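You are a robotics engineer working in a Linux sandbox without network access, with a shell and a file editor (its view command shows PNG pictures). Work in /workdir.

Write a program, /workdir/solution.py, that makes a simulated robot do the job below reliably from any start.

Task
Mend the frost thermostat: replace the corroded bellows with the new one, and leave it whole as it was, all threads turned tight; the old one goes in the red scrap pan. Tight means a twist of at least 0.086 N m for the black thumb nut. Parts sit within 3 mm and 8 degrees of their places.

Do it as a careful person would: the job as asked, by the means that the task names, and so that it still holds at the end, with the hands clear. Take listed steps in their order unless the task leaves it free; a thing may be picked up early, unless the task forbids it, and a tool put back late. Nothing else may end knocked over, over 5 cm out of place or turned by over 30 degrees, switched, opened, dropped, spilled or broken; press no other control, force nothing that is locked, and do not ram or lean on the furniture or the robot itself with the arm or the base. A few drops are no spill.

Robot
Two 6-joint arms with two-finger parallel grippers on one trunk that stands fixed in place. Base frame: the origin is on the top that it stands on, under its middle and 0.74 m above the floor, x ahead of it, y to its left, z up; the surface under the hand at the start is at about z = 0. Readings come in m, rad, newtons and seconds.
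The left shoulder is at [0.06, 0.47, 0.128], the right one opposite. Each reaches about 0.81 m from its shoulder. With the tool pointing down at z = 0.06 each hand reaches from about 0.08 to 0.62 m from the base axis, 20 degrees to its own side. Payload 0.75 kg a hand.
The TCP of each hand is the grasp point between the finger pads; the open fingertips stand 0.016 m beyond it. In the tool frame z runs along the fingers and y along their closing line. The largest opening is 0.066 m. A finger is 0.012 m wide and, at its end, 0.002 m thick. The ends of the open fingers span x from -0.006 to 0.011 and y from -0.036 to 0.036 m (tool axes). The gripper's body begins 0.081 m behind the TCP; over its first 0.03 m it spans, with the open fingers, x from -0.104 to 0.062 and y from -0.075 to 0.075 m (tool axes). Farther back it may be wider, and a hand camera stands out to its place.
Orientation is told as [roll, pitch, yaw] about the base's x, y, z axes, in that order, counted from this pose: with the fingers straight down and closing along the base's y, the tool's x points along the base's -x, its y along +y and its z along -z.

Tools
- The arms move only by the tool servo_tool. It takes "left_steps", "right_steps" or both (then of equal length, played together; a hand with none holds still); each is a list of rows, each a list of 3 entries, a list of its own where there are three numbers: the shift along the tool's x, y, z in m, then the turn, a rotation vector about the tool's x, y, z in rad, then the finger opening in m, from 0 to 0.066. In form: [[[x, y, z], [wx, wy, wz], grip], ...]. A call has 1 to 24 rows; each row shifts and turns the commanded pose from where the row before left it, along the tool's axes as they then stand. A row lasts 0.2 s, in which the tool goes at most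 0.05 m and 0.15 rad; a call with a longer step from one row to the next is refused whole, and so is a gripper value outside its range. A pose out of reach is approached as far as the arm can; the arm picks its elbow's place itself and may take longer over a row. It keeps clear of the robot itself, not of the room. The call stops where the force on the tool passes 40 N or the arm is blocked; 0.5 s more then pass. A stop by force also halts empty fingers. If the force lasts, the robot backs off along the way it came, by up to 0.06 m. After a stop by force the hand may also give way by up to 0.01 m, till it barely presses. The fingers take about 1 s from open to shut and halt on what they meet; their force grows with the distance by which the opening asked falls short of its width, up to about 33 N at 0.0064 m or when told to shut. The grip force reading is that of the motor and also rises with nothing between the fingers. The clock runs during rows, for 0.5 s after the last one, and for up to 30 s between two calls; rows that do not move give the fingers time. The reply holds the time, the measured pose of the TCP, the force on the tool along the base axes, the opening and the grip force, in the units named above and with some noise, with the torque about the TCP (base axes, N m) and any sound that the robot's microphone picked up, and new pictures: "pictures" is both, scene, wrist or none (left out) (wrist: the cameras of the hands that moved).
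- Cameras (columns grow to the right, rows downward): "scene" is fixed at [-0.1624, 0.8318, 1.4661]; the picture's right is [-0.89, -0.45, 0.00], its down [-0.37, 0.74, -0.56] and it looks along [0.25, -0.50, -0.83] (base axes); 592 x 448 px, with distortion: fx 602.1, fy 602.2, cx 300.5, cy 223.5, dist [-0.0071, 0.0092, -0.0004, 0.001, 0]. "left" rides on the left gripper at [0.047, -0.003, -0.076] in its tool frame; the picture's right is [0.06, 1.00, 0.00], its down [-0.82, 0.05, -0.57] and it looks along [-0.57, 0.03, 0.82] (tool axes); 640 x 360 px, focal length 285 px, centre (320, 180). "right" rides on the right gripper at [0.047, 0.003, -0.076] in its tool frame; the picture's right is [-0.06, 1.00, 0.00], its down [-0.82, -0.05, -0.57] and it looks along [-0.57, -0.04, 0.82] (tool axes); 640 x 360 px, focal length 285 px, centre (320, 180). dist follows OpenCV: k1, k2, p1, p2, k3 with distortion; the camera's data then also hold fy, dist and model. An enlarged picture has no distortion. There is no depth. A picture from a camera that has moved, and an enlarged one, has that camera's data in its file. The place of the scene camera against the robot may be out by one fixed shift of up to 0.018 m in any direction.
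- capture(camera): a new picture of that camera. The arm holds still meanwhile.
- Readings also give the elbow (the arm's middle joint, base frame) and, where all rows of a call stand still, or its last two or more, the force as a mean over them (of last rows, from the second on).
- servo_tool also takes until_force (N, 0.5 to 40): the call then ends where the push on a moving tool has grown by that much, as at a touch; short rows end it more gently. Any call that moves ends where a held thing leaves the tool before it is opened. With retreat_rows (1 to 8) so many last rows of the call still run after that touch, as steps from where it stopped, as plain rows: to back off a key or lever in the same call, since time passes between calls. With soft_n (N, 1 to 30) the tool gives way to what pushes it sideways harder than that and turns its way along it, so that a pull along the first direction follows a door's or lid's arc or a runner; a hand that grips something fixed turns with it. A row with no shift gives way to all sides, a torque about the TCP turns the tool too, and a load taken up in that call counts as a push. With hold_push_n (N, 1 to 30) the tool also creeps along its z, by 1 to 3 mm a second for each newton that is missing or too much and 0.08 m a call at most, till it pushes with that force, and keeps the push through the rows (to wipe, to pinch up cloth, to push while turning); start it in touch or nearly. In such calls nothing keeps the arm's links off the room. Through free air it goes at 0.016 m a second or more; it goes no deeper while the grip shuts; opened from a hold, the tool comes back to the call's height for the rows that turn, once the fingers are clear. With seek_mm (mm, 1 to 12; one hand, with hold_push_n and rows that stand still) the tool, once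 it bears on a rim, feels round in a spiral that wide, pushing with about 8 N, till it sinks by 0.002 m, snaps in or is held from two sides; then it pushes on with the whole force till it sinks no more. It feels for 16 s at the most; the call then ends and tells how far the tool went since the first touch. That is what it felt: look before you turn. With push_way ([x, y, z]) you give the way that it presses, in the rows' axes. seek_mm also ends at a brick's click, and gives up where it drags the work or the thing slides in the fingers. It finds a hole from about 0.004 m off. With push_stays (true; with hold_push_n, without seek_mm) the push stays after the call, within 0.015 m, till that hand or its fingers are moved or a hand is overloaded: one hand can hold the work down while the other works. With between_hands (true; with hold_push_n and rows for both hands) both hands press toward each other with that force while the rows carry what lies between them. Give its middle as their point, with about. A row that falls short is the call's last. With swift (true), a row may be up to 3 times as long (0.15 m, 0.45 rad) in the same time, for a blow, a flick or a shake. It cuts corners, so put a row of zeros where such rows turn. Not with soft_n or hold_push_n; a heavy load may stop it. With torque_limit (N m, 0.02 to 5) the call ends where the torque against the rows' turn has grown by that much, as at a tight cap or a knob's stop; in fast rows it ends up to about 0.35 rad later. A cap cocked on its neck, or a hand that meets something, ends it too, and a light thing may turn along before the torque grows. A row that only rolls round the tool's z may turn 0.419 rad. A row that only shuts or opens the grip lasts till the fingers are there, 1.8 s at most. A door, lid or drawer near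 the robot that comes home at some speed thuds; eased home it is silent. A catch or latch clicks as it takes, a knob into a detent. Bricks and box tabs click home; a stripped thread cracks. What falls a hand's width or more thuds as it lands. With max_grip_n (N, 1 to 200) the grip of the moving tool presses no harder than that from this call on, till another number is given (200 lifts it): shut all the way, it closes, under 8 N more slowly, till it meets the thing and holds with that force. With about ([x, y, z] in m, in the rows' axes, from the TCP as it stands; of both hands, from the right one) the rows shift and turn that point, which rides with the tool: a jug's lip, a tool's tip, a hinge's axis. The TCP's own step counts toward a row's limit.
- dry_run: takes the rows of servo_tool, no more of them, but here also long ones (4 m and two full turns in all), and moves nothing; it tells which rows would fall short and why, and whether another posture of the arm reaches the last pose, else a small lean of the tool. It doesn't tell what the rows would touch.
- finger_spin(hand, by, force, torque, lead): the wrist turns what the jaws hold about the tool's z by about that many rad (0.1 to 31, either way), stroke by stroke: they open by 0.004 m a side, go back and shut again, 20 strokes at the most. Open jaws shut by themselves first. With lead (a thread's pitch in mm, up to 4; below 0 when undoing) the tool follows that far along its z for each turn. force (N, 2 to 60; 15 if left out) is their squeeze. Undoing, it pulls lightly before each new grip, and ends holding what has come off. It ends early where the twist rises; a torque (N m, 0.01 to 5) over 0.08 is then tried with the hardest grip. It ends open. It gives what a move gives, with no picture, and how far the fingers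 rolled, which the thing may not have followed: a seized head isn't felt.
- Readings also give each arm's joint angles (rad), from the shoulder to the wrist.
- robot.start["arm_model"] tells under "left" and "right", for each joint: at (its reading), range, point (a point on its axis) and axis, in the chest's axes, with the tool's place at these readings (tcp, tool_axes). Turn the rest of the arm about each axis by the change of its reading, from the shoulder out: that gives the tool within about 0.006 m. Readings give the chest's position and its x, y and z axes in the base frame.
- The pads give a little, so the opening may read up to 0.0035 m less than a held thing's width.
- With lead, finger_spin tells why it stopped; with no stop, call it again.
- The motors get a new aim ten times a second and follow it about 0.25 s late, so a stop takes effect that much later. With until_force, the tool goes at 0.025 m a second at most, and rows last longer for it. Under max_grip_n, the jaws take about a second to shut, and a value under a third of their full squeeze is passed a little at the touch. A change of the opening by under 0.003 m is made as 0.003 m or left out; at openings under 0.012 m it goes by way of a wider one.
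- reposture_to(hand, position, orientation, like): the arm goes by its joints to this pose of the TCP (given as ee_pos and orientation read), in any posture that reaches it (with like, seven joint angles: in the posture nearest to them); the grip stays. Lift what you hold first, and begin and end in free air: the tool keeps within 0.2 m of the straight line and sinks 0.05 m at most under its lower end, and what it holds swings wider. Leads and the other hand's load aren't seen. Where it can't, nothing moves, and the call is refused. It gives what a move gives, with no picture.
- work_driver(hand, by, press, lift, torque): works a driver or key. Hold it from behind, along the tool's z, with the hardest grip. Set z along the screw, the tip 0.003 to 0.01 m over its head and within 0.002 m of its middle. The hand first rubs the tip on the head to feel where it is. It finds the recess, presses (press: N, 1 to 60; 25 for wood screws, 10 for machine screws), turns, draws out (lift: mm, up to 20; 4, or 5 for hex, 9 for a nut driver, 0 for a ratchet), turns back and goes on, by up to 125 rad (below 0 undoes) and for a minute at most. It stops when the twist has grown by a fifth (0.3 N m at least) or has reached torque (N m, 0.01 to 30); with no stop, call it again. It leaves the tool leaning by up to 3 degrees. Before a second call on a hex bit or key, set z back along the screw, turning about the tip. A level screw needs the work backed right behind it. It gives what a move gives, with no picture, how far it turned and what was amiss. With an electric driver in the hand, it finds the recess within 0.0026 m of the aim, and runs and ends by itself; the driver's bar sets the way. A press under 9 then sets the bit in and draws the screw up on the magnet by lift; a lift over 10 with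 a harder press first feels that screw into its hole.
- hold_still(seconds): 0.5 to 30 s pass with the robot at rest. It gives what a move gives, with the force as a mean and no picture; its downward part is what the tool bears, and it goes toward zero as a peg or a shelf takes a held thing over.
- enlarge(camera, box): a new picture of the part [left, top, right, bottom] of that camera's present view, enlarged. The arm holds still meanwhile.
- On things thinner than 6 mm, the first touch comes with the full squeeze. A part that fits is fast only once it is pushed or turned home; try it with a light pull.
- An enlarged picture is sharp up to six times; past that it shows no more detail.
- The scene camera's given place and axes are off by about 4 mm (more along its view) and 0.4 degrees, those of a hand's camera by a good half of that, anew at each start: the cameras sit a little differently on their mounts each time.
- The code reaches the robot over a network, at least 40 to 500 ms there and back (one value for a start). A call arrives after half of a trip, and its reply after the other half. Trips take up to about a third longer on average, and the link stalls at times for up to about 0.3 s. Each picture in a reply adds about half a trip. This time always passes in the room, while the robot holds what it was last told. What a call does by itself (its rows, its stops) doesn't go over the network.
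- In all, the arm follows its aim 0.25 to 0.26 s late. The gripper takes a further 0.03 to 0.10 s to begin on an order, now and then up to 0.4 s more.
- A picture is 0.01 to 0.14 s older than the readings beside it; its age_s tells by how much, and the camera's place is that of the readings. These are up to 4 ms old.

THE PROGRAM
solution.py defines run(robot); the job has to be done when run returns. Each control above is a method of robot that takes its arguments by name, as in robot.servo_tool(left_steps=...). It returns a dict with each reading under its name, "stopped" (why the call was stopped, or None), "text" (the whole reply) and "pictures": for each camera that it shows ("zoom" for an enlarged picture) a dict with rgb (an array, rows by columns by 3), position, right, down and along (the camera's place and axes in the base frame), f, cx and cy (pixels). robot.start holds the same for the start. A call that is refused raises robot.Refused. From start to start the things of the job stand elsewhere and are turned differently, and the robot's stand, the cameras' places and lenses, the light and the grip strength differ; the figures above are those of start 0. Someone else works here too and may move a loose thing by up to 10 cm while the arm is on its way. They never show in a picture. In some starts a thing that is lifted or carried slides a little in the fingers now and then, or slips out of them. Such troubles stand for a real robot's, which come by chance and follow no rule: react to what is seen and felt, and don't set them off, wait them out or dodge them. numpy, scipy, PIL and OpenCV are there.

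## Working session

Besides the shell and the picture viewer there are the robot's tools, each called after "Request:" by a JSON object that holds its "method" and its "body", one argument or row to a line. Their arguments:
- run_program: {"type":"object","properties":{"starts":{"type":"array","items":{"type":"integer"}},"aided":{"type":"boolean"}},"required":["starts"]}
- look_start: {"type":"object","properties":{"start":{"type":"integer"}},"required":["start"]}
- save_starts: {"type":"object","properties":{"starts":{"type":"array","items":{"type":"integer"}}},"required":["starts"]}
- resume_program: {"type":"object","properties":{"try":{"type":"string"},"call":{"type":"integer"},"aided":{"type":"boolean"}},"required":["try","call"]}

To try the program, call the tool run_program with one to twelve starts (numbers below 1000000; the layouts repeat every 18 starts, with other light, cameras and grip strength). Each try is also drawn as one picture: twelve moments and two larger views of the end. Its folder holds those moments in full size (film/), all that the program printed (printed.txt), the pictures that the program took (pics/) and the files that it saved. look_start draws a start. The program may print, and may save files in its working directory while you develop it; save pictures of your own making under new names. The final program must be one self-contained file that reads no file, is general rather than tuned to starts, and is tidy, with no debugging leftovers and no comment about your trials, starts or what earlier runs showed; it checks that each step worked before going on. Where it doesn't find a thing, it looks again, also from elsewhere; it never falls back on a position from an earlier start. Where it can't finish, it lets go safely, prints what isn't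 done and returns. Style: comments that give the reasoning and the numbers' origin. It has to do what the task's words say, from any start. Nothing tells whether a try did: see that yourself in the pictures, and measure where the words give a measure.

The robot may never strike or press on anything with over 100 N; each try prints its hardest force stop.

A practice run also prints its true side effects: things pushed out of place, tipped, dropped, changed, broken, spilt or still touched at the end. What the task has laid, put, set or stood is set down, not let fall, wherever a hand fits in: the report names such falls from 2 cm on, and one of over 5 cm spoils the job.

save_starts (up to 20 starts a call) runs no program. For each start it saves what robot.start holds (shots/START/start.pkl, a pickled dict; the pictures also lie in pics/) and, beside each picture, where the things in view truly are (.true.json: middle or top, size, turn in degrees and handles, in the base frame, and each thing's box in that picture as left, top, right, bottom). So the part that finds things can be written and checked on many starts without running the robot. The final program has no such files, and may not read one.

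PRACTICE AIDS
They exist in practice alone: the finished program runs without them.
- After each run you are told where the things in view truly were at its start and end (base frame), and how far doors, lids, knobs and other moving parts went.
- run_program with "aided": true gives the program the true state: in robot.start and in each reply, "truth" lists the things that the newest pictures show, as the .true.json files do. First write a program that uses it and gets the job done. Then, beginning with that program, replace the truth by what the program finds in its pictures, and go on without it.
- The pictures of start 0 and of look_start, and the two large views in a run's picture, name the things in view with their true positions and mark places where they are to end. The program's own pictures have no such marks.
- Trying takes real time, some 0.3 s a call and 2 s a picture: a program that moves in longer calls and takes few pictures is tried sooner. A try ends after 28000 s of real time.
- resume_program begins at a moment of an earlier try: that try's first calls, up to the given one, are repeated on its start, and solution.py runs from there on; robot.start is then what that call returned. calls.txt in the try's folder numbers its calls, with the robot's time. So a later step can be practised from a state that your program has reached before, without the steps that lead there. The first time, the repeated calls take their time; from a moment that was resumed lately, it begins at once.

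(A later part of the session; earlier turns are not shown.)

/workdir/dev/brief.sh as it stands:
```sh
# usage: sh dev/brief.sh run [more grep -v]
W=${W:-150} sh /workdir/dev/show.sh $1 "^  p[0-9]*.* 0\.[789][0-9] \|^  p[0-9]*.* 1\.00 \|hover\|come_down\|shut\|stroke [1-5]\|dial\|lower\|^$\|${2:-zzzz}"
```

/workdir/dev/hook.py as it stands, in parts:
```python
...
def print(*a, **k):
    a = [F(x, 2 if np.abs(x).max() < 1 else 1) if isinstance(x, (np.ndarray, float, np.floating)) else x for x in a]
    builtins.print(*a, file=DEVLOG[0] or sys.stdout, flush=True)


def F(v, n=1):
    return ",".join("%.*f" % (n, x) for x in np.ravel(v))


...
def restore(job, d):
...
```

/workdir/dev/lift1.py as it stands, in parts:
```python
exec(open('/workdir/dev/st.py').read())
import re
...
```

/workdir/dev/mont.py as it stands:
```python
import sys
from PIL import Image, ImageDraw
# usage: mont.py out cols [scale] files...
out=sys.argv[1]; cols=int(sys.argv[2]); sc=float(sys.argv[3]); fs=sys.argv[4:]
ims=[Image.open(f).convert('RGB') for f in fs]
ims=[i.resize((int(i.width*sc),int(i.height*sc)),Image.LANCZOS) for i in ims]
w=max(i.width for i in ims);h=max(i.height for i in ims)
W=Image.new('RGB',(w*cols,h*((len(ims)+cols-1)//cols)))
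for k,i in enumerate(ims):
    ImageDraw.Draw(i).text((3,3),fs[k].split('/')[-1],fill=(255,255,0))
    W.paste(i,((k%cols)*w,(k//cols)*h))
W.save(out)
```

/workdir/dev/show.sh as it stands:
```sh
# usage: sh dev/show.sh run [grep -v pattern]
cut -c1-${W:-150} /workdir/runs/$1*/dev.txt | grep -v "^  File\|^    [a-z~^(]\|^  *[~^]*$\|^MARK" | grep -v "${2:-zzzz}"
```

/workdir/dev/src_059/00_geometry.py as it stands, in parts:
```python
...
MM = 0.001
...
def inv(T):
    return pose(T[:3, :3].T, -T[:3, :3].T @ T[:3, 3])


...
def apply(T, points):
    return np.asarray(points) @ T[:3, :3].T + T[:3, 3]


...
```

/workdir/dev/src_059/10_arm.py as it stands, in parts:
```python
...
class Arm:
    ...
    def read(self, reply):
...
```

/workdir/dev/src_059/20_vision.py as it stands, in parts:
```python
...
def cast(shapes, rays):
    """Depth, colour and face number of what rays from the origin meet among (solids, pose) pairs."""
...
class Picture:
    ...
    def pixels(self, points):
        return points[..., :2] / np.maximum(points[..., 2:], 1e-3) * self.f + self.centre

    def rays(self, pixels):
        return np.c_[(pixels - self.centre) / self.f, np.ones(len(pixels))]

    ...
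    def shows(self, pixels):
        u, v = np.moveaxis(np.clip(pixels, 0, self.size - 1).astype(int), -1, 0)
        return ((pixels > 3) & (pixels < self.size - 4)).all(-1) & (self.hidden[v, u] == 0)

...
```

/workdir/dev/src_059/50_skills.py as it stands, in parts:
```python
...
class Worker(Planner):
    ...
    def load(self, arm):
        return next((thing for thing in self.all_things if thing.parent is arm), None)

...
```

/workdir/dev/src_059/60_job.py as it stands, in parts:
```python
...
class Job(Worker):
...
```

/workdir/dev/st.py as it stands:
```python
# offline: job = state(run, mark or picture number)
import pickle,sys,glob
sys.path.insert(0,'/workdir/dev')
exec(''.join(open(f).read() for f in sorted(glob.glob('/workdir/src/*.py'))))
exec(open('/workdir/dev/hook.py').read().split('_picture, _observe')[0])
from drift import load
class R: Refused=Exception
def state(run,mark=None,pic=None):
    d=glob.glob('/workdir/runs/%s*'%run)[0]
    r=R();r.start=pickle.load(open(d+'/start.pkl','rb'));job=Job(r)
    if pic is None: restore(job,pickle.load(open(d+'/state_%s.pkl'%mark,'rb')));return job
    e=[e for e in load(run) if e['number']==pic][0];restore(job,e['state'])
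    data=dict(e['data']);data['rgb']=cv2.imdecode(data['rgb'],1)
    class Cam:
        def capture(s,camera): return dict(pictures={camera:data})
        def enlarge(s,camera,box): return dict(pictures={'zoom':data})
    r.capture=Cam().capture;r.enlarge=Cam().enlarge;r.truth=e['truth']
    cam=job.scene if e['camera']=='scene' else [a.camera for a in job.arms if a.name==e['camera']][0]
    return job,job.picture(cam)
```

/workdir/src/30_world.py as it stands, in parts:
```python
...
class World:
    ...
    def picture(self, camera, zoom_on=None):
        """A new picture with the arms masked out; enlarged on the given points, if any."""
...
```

Request:
{"method": "run_program", "body": {
  "starts": [119,122,110],
  "aided": true
}}

```text
start 119: the program ran to its end; ended at 762 s after 369 calls; force stops 0; side effects: none; picture: runs/059_start119/film.png
truly, at the start (base frame, m): thermostat wall plate middle [0.303, -0.076, 0.025], turned -116.0 degrees; new bellows middle [0.255, 0.163, 0.015], turned -92.0 degrees; vented cover middle [0.303, -0.076, 0.034], turned -116.0 degrees; temperature knob middle [0.299, -0.083, 0.067], turned -116.0 degrees; red scrap pan top [0.29, -0.37, 0.004], turned -90.0 degrees; scrap pan middle [0.29, -0.37, 0.015], turned -90.0 degrees; spares tray middle [0.255, 0.163, 0.012], turned -92.0 degrees; leaflet middle [0.551, -0.139, 0.133], turned -103.0 degrees
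truly, at the end (base frame, m): thermostat wall plate middle [0.301, -0.077, 0.025], turned -116.0 degrees; new bellows middle [0.255, 0.163, 0.015], turned -92.0 degrees; switch bridge middle [0.298, -0.084, 0.051], turned -116.0 degrees; black thumb nut middle [0.323, -0.056, 0.017], turned 62.0 degrees; black thumb nut middle [0.281, -0.119, 0.046], turned -116.0 degrees; vented cover middle [0.352, 0.081, 0.024], turned -113.0 degrees; temperature knob middle [0.221, -0.047, 0.01], turned 154.0 degrees; corroded bellows middle [0.298, -0.084, 0.022], turned -116.0 degrees; red scrap pan top [0.29, -0.37, 0.004], turned -90.0 degrees; scrap pan middle [0.29, -0.37, 0.015], turned -90.0 degrees; leaflet middle [0.551, -0.139, 0.133], turned -103.0 degrees; spares tray middle [0.255, 0.163, 0.012], turned -92.0 degrees
EXC <run_path>.Trouble: no hand can get at the thumb nut

start 122: the program ran to its end; ended at 1224 s after 546 calls; force stops 0; side effects: none; picture: runs/059_start122/film.png
truly, at the start (base frame, m): thermostat wall plate middle [0.287, 0.075, 0.025], turned -112.0 degrees; new bellows middle [0.076, 0.241, 0.015], turned -69.0 degrees; vented cover middle [0.287, 0.075, 0.034], turned -112.0 degrees; temperature knob middle [0.284, 0.067, 0.067], turned -112.0 degrees; red scrap pan top [0.14, -0.17, 0.004], turned -90.0 degrees; leaflet middle [0.529, 0.179, 0.133], turned -92.0 degrees; scrap pan middle [0.14, -0.17, 0.015], turned -90.0 degrees; spares tray middle [0.076, 0.241, 0.012], turned -69.0 degrees
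truly, at the end (base frame, m): thermostat wall plate middle [0.287, 0.07, 0.025], turned -113.0 degrees; new bellows middle [0.284, 0.063, 0.022], turned -62.0 degrees; switch bridge middle [0.284, 0.063, 0.051], turned -113.0 degrees; black thumb nut middle [0.336, 0.039, 0.007], turned 174.0 degrees; black thumb nut middle [0.238, -0.017, 0.005], turned -106.0 degrees; vented cover middle [0.212, 0.118, 0.024], turned -112.0 degrees; temperature knob middle [0.361, 0.024, 0.01], turned -113.0 degrees; corroded bellows middle [0.15, -0.169, 0.015], turned 1.0 degrees; red scrap pan top [0.14, -0.17, 0.004], turned -90.0 degrees; scrap pan middle [0.14, -0.17, 0.015], turned -90.0 degrees; spares tray middle [0.076, 0.241, 0.012], turned -69.0 degrees; leaflet middle [0.529, 0.179, 0.133], turned -92.0 degrees
EXC <run_path>.Trouble: no hand can get at the thumb nut

start 110: the program ran to its end; ended at 1022 s after 526 calls; force stops 0; side effects: none; picture: runs/059_start110/film.png
truly, at the start (base frame, m): thermostat wall plate middle [0.369, 0.053, 0.025], turned -54.0 degrees; new bellows middle [0.159, 0.23, 0.015], turned -121.0 degrees; vented cover middle [0.369, 0.053, 0.034], turned -54.0 degrees; temperature knob middle [0.374, 0.046, 0.067], turned -54.0 degrees; red scrap pan top [0.29, -0.22, 0.004], turned -90.0 degrees; scrap pan middle [0.29, -0.22, 0.015], turned -90.0 degrees; spares tray middle [0.159, 0.23, 0.012], turned -121.0 degrees; leaflet middle [0.595, 0.099, 0.133], turned -102.0 degrees
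truly, at the end (base frame, m): thermostat wall plate middle [0.367, 0.052, 0.025], turned -51.0 degrees; new bellows middle [0.184, 0.253, 0.015], turned 25.0 degrees; switch bridge middle [0.235, -0.032, 0.018], turned -51.0 degrees; black thumb nut middle [0.407, 0.107, 0.005], turned -49.0 degrees; black thumb nut middle [0.277, 0.059, 0.005], turned -49.0 degrees; vented cover middle [0.309, 0.157, 0.024], turned -144.0 degrees; temperature knob middle [0.302, 0.004, 0.01], turned 38.0 degrees; corroded bellows middle [0.288, -0.22, 0.015], turned -175.0 degrees; red scrap pan top [0.29, -0.22, 0.004], turned -90.0 degrees; scrap pan middle [0.29, -0.22, 0.015], turned -90.0 degrees; spares tray middle [0.16, 0.231, 0.012], turned -121.0 degrees
EXC <run_path>.Trouble: no hand can get at the new bellows
```

```bash
cd /workdir; for s in 119 122 110; do echo "=== $s"; W=190 sh dev/brief.sh 059_start$s "stroke\|MARK" | uniq | tail -48; done
```

```text
=== 119
STEP 0 find the things real 0
STEP 1 see them from close by real 23
STEP 2 take off the knob real 90
   [47] servo_tool None | heard: pop
   pull 6 -4.4,-5.4,-10.3 7.3,-10.8,19.1 3.5 0.03 0.06
STEP 3 take off the cover real 261
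   [79] servo_tool None | heard: pop
   pull 6 -4.2,9.8,-9.7 -1.4,0.7,17.5 4.3 0.06 0.00
   DROP cover at 378.7,57.0,23.0 on plate -153.9,8.5,23.0
   truth [('plate', [299, -74, 25], -116.0, 0), ('bellows', [255, 163, 15], -92.0, 0), ('bridge', [295, -81, 50], -116.0, 0), ('nut', [312, -47, 46], -116.0, 0), ('nut', [279, -115, 46], -11
   TROUBLE something has slipped from the left hand
STEP 4 undo one nut real 424
  p31 c121 r thermo 0.68 n=255 d=2.5,1.1,0.1 0.1 e 3,-5,-0 1
   lift 0.75 0.94 10.6
   lift 0.20 0.93 24.8
   DROP thumb nut at 337.3,-65.7,56.6 on plate -29.6,22.8,56.5
   truth [('plate', [301, -77, 25], -116.0, 0), ('bellows', [255, 163, 15], -92.0, 0), ('bridge', [298, -84, 51], -116.0, 0), ('nut', [323, -56, 17], 62.0, 90), ('nut', [281, -119, 46], -116
   TROUBLE something has slipped from the right hand
  p55 c227 l nut 0.58 n=13 d=-2.4,-1.6,-1.6 1.1 e 18,17,4 -64
  p58 c233 r nut FAIL 0.30 n=18 d=0.0,-0.0,0.0 0.0 e -23,-6,-30 118
  p60 c236 s nut FAIL 0.35 n=10 d=-0.0,-0.0,0.0 0.0 e -26,-7,-30 118
  p63 c240 s nut FAIL 0.38 n=12 d=-0.0,-0.0,0.0 0.0 e -26,-7,-30 118
   TROUBLE no hand can get at the thumb nut
Traceback (most recent call last):
<run_path>.Trouble: no hand can get at the thumb nut
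END calls 369 pictures 112 real 1429
=== 122
STEP 0 find the things real 0
  p3 c7 r pan 0.64 n=182 d=5.7,2.8,1.6 11.9 e 3,7,0 -175
STEP 1 see them from close by real 29
STEP 2 take off the knob real 109
   [47] servo_tool None | heard: pop
   pull 6 -0.4,-1.2,-6.8 -1.0,-1.0,15.3 2.7 0.03 0.06
STEP 3 take off the cover real 284
   pull 6 -0.2,1.5,-17.2 2.5,3.4,15.5 -0.10 0.06 0.00
   [76] servo_tool None | heard: pop
   pull 10 0.0,-2.1,-18.5 1.7,2.1,19.1 3.1 0.06 0.00
STEP 4 undo one nut real 483
   lift 0.56 0.83 11.8
STEP 5 undo the other nut real 1005
   lift 0.39 0.87 10.9
STEP 6 take off the bridge real 1447
STEP 7 put the old bellows in the pan real 1485
  p69 c333 r bellow 0.63 n=77 d=-1.0,0.2,-0.7 0.1 e -1,0,-0 -1
STEP 8 seat the new bellows real 1534
   insert 0.7,0.2,1.4 -0.04,-0.01,-0.05 F 1.1,-2.5,5.1
   seated 0.23 0.3,-1.3,12.7
   placed 0.98 -0.04,0.73,0.40 -0.0,-0.4,120.0
STEP 9 put the bridge back real 1593
   insert 0.9,0.8,14.0 0.06,-0.16,-0.04 F 2.1,-4.3,16.3
   insert -0.6,-0.3,10.1 -0.10,0.00,-0.10 F 0.8,-2.3,5.3
   seated -1.4 3.1,-7.2,13.8
   placed 0.98 -0.31,0.15,-0.90 -0.28,0.08,-0.06
STEP 10 screw on one nut real 1656
   DROP thumb nut at 308.5,84.2,60.3 on plate -21.1,10.9,60.3
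   truth [('plate', [287, 70, 25], -113.0, 0), ('bellows', [284, 63, 22], -62.0, 0), ('bridge', [284, 63, 51], -113.0, 0), ('nut', [336, 39, 7], 174.0, 90), ('nut', [238, -17, 5], -106.0, 0)
   TROUBLE something has slipped from the left hand
   TROUBLE no hand can get at the thumb nut
Traceback (most recent call last):
<run_path>.Trouble: no hand can get at the thumb nut
END calls 546 pictures 137 real 2036
=== 110
STEP 0 find the things real 0
STEP 1 see them from close by real 25
STEP 2 take off the knob real 96
   pull 6 0.3,-2.2,-17.6 2.6,5.6,18.4 0.33 0.03 0.06
   pull 10 -2.7,-0.1,-20.4 3.5,6.9,22.9 0.27 0.03 0.06
   [51] servo_tool None | heard: pop
   pull 14 -1.3,0.6,-6.6 5.4,7.4,28.3 27.2 0.03 0.06
  p16 c59 l knob 0.65 n=184 d=-1.0,0.8,0.7 1.0 e 1,-3,3 -0
STEP 3 take off the cover real 314
   [83] servo_tool None | heard: pop
   pull 6 -0.2,-1.7,-11.3 1.5,-3.0,14.3 3.3 0.06 0.00
STEP 4 undo one nut real 491
   lift 0.51 0.88 10.8
STEP 5 undo the other nut real 975
  p53 c261 l thermo FAIL 0.58 n=268 d=0.0,0.0,-0.0 0.0 e -1,-1,-0 -1
  p57 c285 l thermo 0.67 n=256 d=1.8,-0.2,0.3 0.4 e -1,-2,-0 0
   lift 0.58 0.89 10.8
STEP 6 take off the bridge real 1425
STEP 7 put the old bellows in the pan real 1464
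  p71 c356 r pan FAIL 0.53 n=215 d=0.0,-0.0,0.0 0.0 e -5,-4,0 2
STEP 8 seat the new bellows real 1512
  p74 c365 l thermo 0.68 n=16 d=0.1,0.9,0.2 0.0 e 2,-3,0 -1
   [372] servo_tool stopped in row 5 (left hand): the held thing left the tool; the commanded pose is now the measured one | stopped in row 5 (left hand): the held thing left the tool; the c
   TROUBLE something has slipped from the left hand
   TROUBLE no hand can get at the new bellows
  p79 c383 r bellow 0.67 n=48 d=-0.5,-1.3,0.0 0.2 e 1,-4,-1 -3
   TROUBLE no hand can get at the new bellows
Traceback (most recent call last):
<run_path>.Trouble: no hand can get at the new bellows
END calls 526 pictures 137 real 1800
```

```bash
cd /workdir && grep -n "DROP thumb" -A22 runs/059_start119/dev.txt | cut -c1-150 | tail -22; grep -n "DROP thumb" -A10 runs/059_start122/dev.txt | cut -c1-150; grep -n "STEP 8" -A18 runs/059_start110/dev.txt | cut -c1-150
```

```text
121-   truth [('plate', [301, -77, 25], -116.0, 0), ('bellows', [255, 163, 15], -92.0, 0), ('bridge', [298, -84, 51], -116.0, 0), ('nut', [323, -56, 1
122-   TROUBLE something has slipped from the right hand
123-  p55 c227 l nut 0.58 n=13 d=-2.4,-1.6,-1.6 1.1 e 18,17,4 -64
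124-  p58 c233 r nut FAIL 0.30 n=18 d=0.0,-0.0,0.0 0.0 e -23,-6,-30 118
125-  p60 c236 s nut FAIL 0.35 n=10 d=-0.0,-0.0,0.0 0.0 e -26,-7,-30 118
126-  p63 c240 s nut FAIL 0.38 n=12 d=-0.0,-0.0,0.0 0.0 e -26,-7,-30 118
127-   TROUBLE no hand can get at the thumb nut
128-  p71 c258 r thermo 0.95 n=365 d=-0.1,-0.6,0.1 0.2 e 3,-5,-0 -0
129-  p72 c261 l cover 0.92 n=168 d=0.5,1.7,0.5 0.3 e 3,-5,-0 -1
130-  p73 c264 r knob 0.98 n=114 d=0.8,0.3,1.1 0.0 e 2,-5,1 -0
131-  p75 c269 l bellow 0.96 n=61 d=0.3,0.2,1.0 0.1 e 3,-4,1 92
132-  p76 c271 l tray 0.93 n=242 d=1.2,1.0,0.5 0.4 e 2,-2,0 180
133-  p77 c274 r pan 0.94 n=240 d=-0.4,0.5,-0.0 0.4 e 3,2,0 -180
134-   TROUBLE no hand can get at the thumb nut
135-  p78 c277 r thermo 0.96 n=367 d=0.2,-0.1,0.3 0.1 e 3,-5,-0 -0
136-  p79 c280 l cover 0.94 n=164 d=-0.4,-0.4,-0.7 0.2 e 3,-5,-0 -1
137-  p80 c283 r knob 0.98 n=109 d=0.0,0.0,0.6 0.0 e 2,-5,1 -0
138-  p82 c288 l bellow 0.96 n=61 d=0.0,-0.2,0.7 0.1 e 3,-4,1 92
139-  p83 c290 l tray 0.91 n=243 d=0.5,0.4,0.5 0.1 e 2,-2,0 180
140-  p84 c293 r pan 0.72 n=244 d=-2.7,0.5,0.2 1.0 e 2,-1,0 -179
141-   TROUBLE no hand can get at the thumb nut
142-  p85 c296 r thermo 0.94 n=349 d=0.6,-0.3,-0.7 0.1 e 3,-5,-0 -0
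227:   DROP thumb nut at 308.5,84.2,60.3 on plate -21.1,10.9,60.3
228-   truth [('plate', [287, 70, 25], -113.0, 0), ('bellows', [284, 63, 22], -62.0, 0), ('bridge', [284, 63, 51], -113.0, 0), ('nut', [336, 39, 7], 1
229-   TROUBLE something has slipped from the left hand
230-  p88 c408 l nut 0.71 n=26 d=0.2,-1.0,0.1 6.1 e 1,-7,11 86
231-  p89 c409 l nut 0.87 n=107 d=0.1,1.0,0.8 1.4 e 0,-6,11 -96
232-   TROUBLE no hand can get at the thumb nut
233-  p90 c412 l thermo 0.96 n=430 d=0.5,-0.1,0.1 0.1 e 3,-1,0 -0
234-  p91 c415 r bellow 0.96 n=48 d=1.2,1.7,-0.1 0.2 e -0,1,-1 -0
235-  p92 c418 l cover 0.91 n=153 d=-0.4,-0.8,0.4 0.1 e 3,-0,1 -0
236-  p93 c420 l knob 0.91 n=110 d=0.1,0.2,0.8 0.1 e 3,-2,0 -2
237-  p94 c422 l nut 0.83 n=18 d=-0.4,-0.9,-1.1 0.2 e 1,-6,10 -97
182:STEP 8 seat the new bellows real 1512
183-  p74 c365 l thermo 0.68 n=16 d=0.1,0.9,0.2 0.0 e 2,-3,0 -1
184-  p74 c365 l bellow 0.98 n=95 d=0.1,1.9,0.5 0.0 e 2,-0,1 121
185-   hover 0.4,4.2,-3.0 1.2,0.5,0.0 -0.0,-1.2,-0.0,0.6,0.4,-0.9
186-   shut new bellows 0.0367
187-  p75 c371 l bellow 0.96 n=107 d=-0.2,0.6,-0.2 0.6 e 1,-0,0 121
188-   [372] servo_tool stopped in row 5 (left hand): the held thing left the tool; the commanded pose is now the measured one | stopped in row 5 (lef
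189-   TROUBLE something has slipped from the left hand
190-  p76 c376 l bellow 0.88 n=65 d=0.8,0.0,-1.1 0.0 e 1,-1,-1 -25
191-  p77 c377 l bellow 0.96 n=230 d=0.2,0.0,-2.4 0.3 e 1,-0,-3 -25
192-   TROUBLE no hand can get at the new bellows
193-  p78 c380 l thermo 0.99 n=192 d=-1.8,-1.1,0.4 0.2 e 1,-3,0 -1
194-  p79 c383 r bellow 0.67 n=48 d=-0.5,-1.3,0.0 0.2 e 1,-4,-1 -3
195-  p80 c385 r bridge 0.96 n=223 d=2.0,1.3,0.7 0.2 e 0,-1,-0 0
196-  p81 c388 l cover 0.88 n=197 d=-2.0,-0.4,0.7 0.1 e 2,-3,0 -1
197-  p82 c390 l knob 0.98 n=111 d=0.1,0.3,1.1 0.1 e -0,-2,0 -0
198-  p83 c392 l nut 0.93 n=19 d=-0.7,0.5,-0.4 0.1 e 1,-4,-0 -23
199-  p84 c394 l nut 0.93 n=20 d=0.8,0.3,-0.1 0.1 e 1,-2,-1 -23
200-  p85 c396 l bellow 0.96 n=60 d=0.3,-0.5,0.2 0.1 e 1,-1,-3 -25
```

```bash
cd /workdir/runs && python3 ../dev/mont.py /tmp/m.png 2 0.8 059_start119/v_054*.jpg 059_start119/v_071*.jpg 059_start122/v_088*.jpg 059_start122/v_094*.jpg 059_start110/v_076*.jpg 059_start110/v_085*.jpg
```

```text
(no output)
```

View /tmp/m.png

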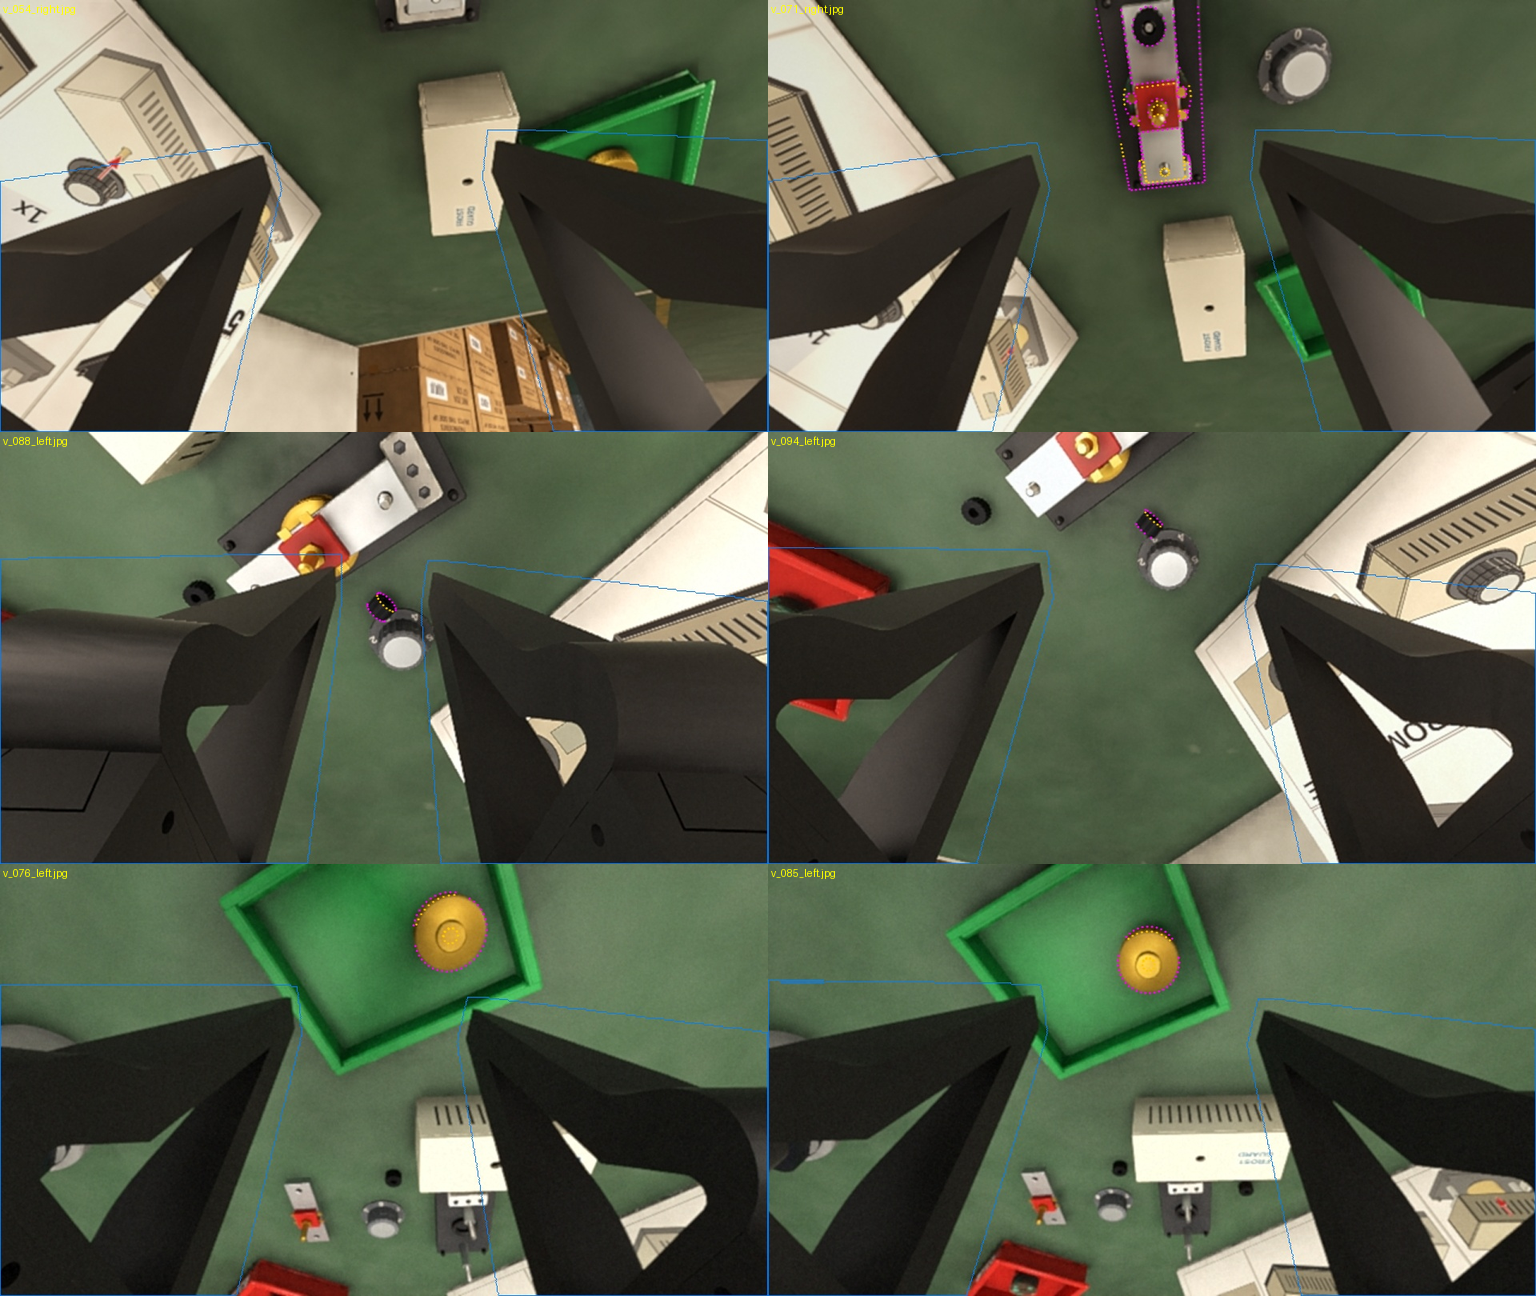

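```bash
cd /workdir && grep -H "left the tool" runs/*/dev.txt runs/*/printed.txt 2>/dev/null | cut -c1-130; for r in 053_start13 054_start13; do echo == $r; grep "STEP\|TROUBLE\|left the" runs/$r/dev.txt | cut -c1-110 | tr '\n' ';'; echo; done; cat dev/drift.py | head -12
```

```text
runs/045_start13/dev.txt:   [352] servo_tool stopped in row 13 (right hand): the held thing left the tool; the commanded pose is n
runs/050_start13/dev.txt:   [533] servo_tool stopped in row 3 (right hand): the held thing left the tool; the commanded pose is no
runs/054_start104/dev.txt:   [353] servo_tool stopped in row 10 (left hand): the held thing left the tool; the commanded pose is n
runs/059_start110/dev.txt:   [372] servo_tool stopped in row 5 (left hand): the held thing left the tool; the commanded pose is no
== 053_start13
STEP 0 find the things real 0;STEP 1 see them from close by real 21;STEP 2 take off the knob real 85;STEP 3 take off the cover real 243;STEP 4 undo one nut real 414;   TROUBLE the thermostat is not where it was;   TROUBLE the thermostat is not where it was;   TROUBLE the thermostat is not where it was;   TROUBLE the thermostat is not where it was;   TROUBLE the thermostat is not where it was;   TROUBLE the thermostat is not where it was;   TROUBLE the thermostat is not where it was;   TROUBLE the thermostat is not where it was;
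== 054_start13
STEP 0 find the things real 0;STEP 1 see them from close by real 24;STEP 2 take off the knob real 96;STEP 3 take off the cover real 297;STEP 4 undo one nut real 492;STEP 5 undo the other nut real 966;STEP 6 take off the bridge real 1401;STEP 7 put the old bellows in the pan real 1449;   TROUBLE the scrap pan is not where it was;STEP 8 seat the new bellows real 1538;STEP 9 put the bridge back real 1624;STEP 10 screw on one nut real 1694;STEP 11 screw on the other nut real 2211;STEP 12 put the cover back real 2745;STEP 13 put the knob back real 2831;STEP 14 leave the thermostat where it stood real 2950;
# plate truth per picture: python3 dev/drift.py run [from to]
import sys,pickle,glob
import numpy as np
def load(run):
    out=[]
    with open(glob.glob('/workdir/runs/%s*/log.pkl'%run)[0],'rb') as f:
        while True:
            try: out.append(pickle.load(f))
            except EOFError: return out
if __name__=='__main__':
    L=load(sys.argv[1]);a,b=(map(int,sys.argv[2:4]) if len(sys.argv)>2 else (0,999));last=None;s=''
    for e in L:
```

```bash
cd /workdir && cat > dev/crop.py <<'E'
# python3 dev/crop.py run x,y,z(mm, as estimated) half_mm n1 n2 ... -> /tmp/m.png : crops round a point
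exec(open('/workdir/dev/st.py').read())
run=sys.argv[1];p=np.array(eval(sys.argv[2]))*MM;half=float(sys.argv[3])*MM;L={e['number']:e for e in load(run)}
r=R();r.start=pickle.load(open(glob.glob('/workdir/runs/%s*'%run)[0]+'/start.pkl','rb'));job=Job(r);out=[]
for n in [k for a in sys.argv[4:] for k in (range(int(a.split('-')[0]),int(a.split('-')[1])+1) if '-' in a else [int(a)])]:
    e=L[n];restore(job,e['state']);d=dict(e['data']);d['rgb']=cv2.imdecode(d['rgb'],1);pic=Picture(d)
    cam=job.scene if e['camera']=='scene' else [a.camera for a in job.arms if a.name==e['camera']][0]
    c=apply(inv(cam.T),p);u=pic.pixels(c);s=half*pic.f/c[2]
    if c[2]<0 or not ((u>0)&(u<pic.size)).all(): continue
    k=150/s;im=cv2.warpAffine(pic.rgb,np.array([[k,0,150-k*u[0]],[0,k,150-k*u[1]]]),(300,300),flags=cv2.INTER_CUBIC)[...,::-1].copy()
    im=(255*(im/255)**0.7).astype(np.uint8);cv2.putText(im,'%d%s'%(n,e['camera'][0]),(3,14),0,0.5,(0,255,255));out.append(im)
out+=[0*out[0]]*(-len(out)%4);cv2.imwrite('/tmp/m.png',np.vstack([np.hstack(out[i:i+4]) for i in range(0,len(out),4)][:3]))
E
OMP_NUM_THREADS=1 python3 dev/crop.py 059_start119 325,-60,17 45 52-71
```

```text
(no output)
```

View /tmp/m.png

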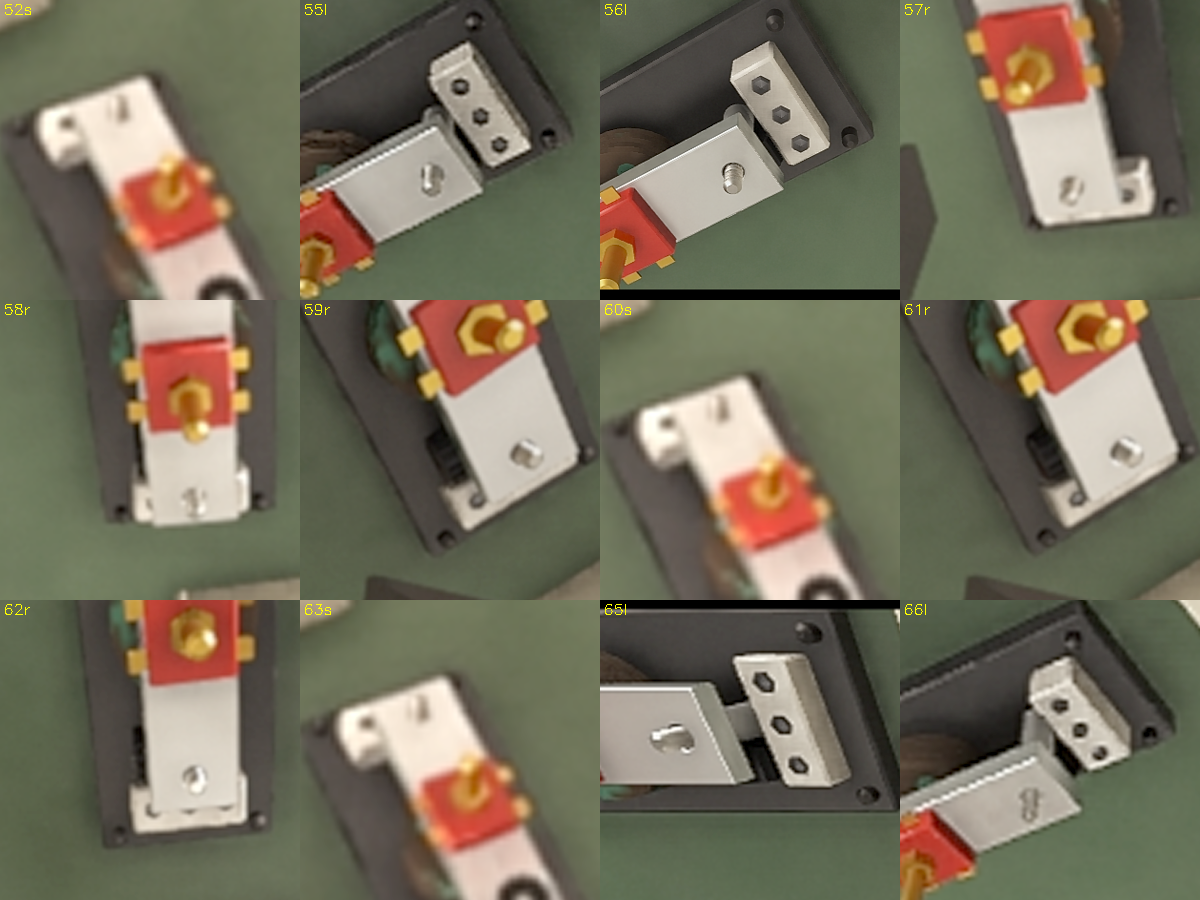

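```bash
cd /workdir && cat > dev/tones.py <<'E'
exec(open('/workdir/dev/st.py').read())
from collections import defaultdict
for run in sys.argv[1:]:
    L=load(run);r=R();r.start=pickle.load(open(glob.glob('/workdir/runs/%s*'%run)[0]+'/start.pkl','rb'));job=Job(r);acc=defaultdict(list)
    for e in L[10::2]:
        if e['camera']=='scene' or e['zoom']: continue
        restore(job,e['state']);d=dict(e['data']);d['rgb']=cv2.imdecode(d['rgb'],1)
        r.capture=lambda camera:dict(pictures={camera:d});cam=[a.camera for a in job.arms if a.name==e['camera']][0];pic=job.picture(cam)
        u,v=np.meshgrid(np.arange(0,640,3),np.arange(0,360,3));px=np.c_[u.ravel(),v.ravel()]
        th=job.things;dep,col,face=cast([(t.solids,inv(cam.T)@t.T) for t in th],pic.rays(px))
        key=(face//4).reshape(u.shape).astype(np.float32)+0.5*(face%4==2).reshape(u.shape)
        inner=((cv2.erode(key,np.ones((3,3)))==cv2.dilate(key,np.ones((3,3)))).ravel())&pic.shows(px)
        for i,t in enumerate(th):
            if t in (job.plate,job.knob,job.old,*job.nuts):
                for k in range(2 if t is job.knob else 1):
                    for top in (0,1):
                        s=inner&(face//4==100*i+k)&((face%4==2)==top)
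                        if s.sum()>6: acc[t.name[-5:]+str(k)+'st'[top]].append(np.median(pic.rgb[px[s,1],px[s,0]],0))
        s=inner&(face<0);acc['table'].append(np.median(pic.rgb[px[s,1],px[s,0]],0))
    print(run,' | '.join('%s %s/%.0f-%.0f'%(k,F(np.median(a,0),0),*np.percentile(np.mean(a,1),[10,90])) for k,a in sorted(acc.items())))
E
export OMP_NUM_THREADS=1; python3 dev/tones.py 059_start110 059_start122 054_start13 & python3 dev/tones.py 053_start3 053_start10 054_start104 059_start119; wait
```

```text
059_start110 b nut0s 19,20,16/13-21 | b nut0t 6,6,6/5-31 | knob0t 94,93,90/77-117 | knob1s 52,53,50/27-59 | llows0s 25,22,16/12-30 | llows0t 61,55,40/39-60 | ostat0s 19,19,16/15-21 | ostat0t 46,43,40/22-69 | table 88,107,78/83-100
053_start3 b nut0s 21,20,18/13-26 | b nut0t 15,14,14/10-34 | knob0t 97,95,91/63-112 | knob1s 48,49,45/40-70 | knob1t 130,130,126/82-149 | llows0s 43,37,27/24-50 | llows0t 53,60,42/41-63 | ostat0s 27,28,26/16-32 | ostat0t 49,47,43/39-57 | table 86,105,75/78-102
059_start122 b nut0s 26,24,23/12-35 | b nut0t 18,17,16/11-44 | knob0t 105,100,91/90-109 | knob1s 59,57,56/45-66 | knob1t 126,122,117/118-127 | llows0s 30,22,16/20-23 | llows0t 66,48,34/37-70 | ostat0s 23,21,17/16-32 | ostat0t 62,58,54/46-76 | table 95,111,81/85-107
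053_start10 b nut0s 15,16,16/8-20 | b nut0t 7,7,7/5-29 | knob0t 92,94,96/44-126 | knob1s 37,40,40/33-70 | knob1t 114,116,122/48-161 | llows0s 23,21,14/14-22 | llows0t 50,60,48/36-60 | ostat0s 15,16,16/14-22 | ostat0t 30,30,30/25-48 | table 68,87,68/61-87
054_start13 b nut0s 22,20,16/11-28 | b nut0t 15,13,11/7-24 | knob0t 68,62,54/40-75 | knob1s 31,30,25/22-70 | knob1t 98,90,80/50-109 | llows0s 37,29,18/14-43 | llows0t 40,52,34/30-48 | ostat0s 23,21,18/15-27 | ostat0t 40,36,31/23-40 | table 68,77,51/54-73
054_start104 b nut0s 18,16,14/10-24 | b nut0t 11,9,8/6-34 | knob0t 87,78,71/69-103 | knob1s 60,56,52/42-68 | knob1t 113,104,94/99-112 | llows0s 36,27,18/27-27 | llows0t 47,48,33/31-63 | ostat0s 32,28,25/16-37 | ostat0t 42,36,32/25-59 | table 85,94,65/71-99
059_start119 b nut0s 18,17,12/12-18 | b nut0t 12,10,9/7-32 | knob0t 77,72,66/57-82 | knob1s 34,32,28/28-63 | knob1t 101,95,89/69-192 | llows0s 39,29,21/20-33 | llows0t 43,40,28/29-54 | ostat0s 34,32,29/32-32 | ostat0t 39,35,31/27-47 | table 69,81,56/62-74
```

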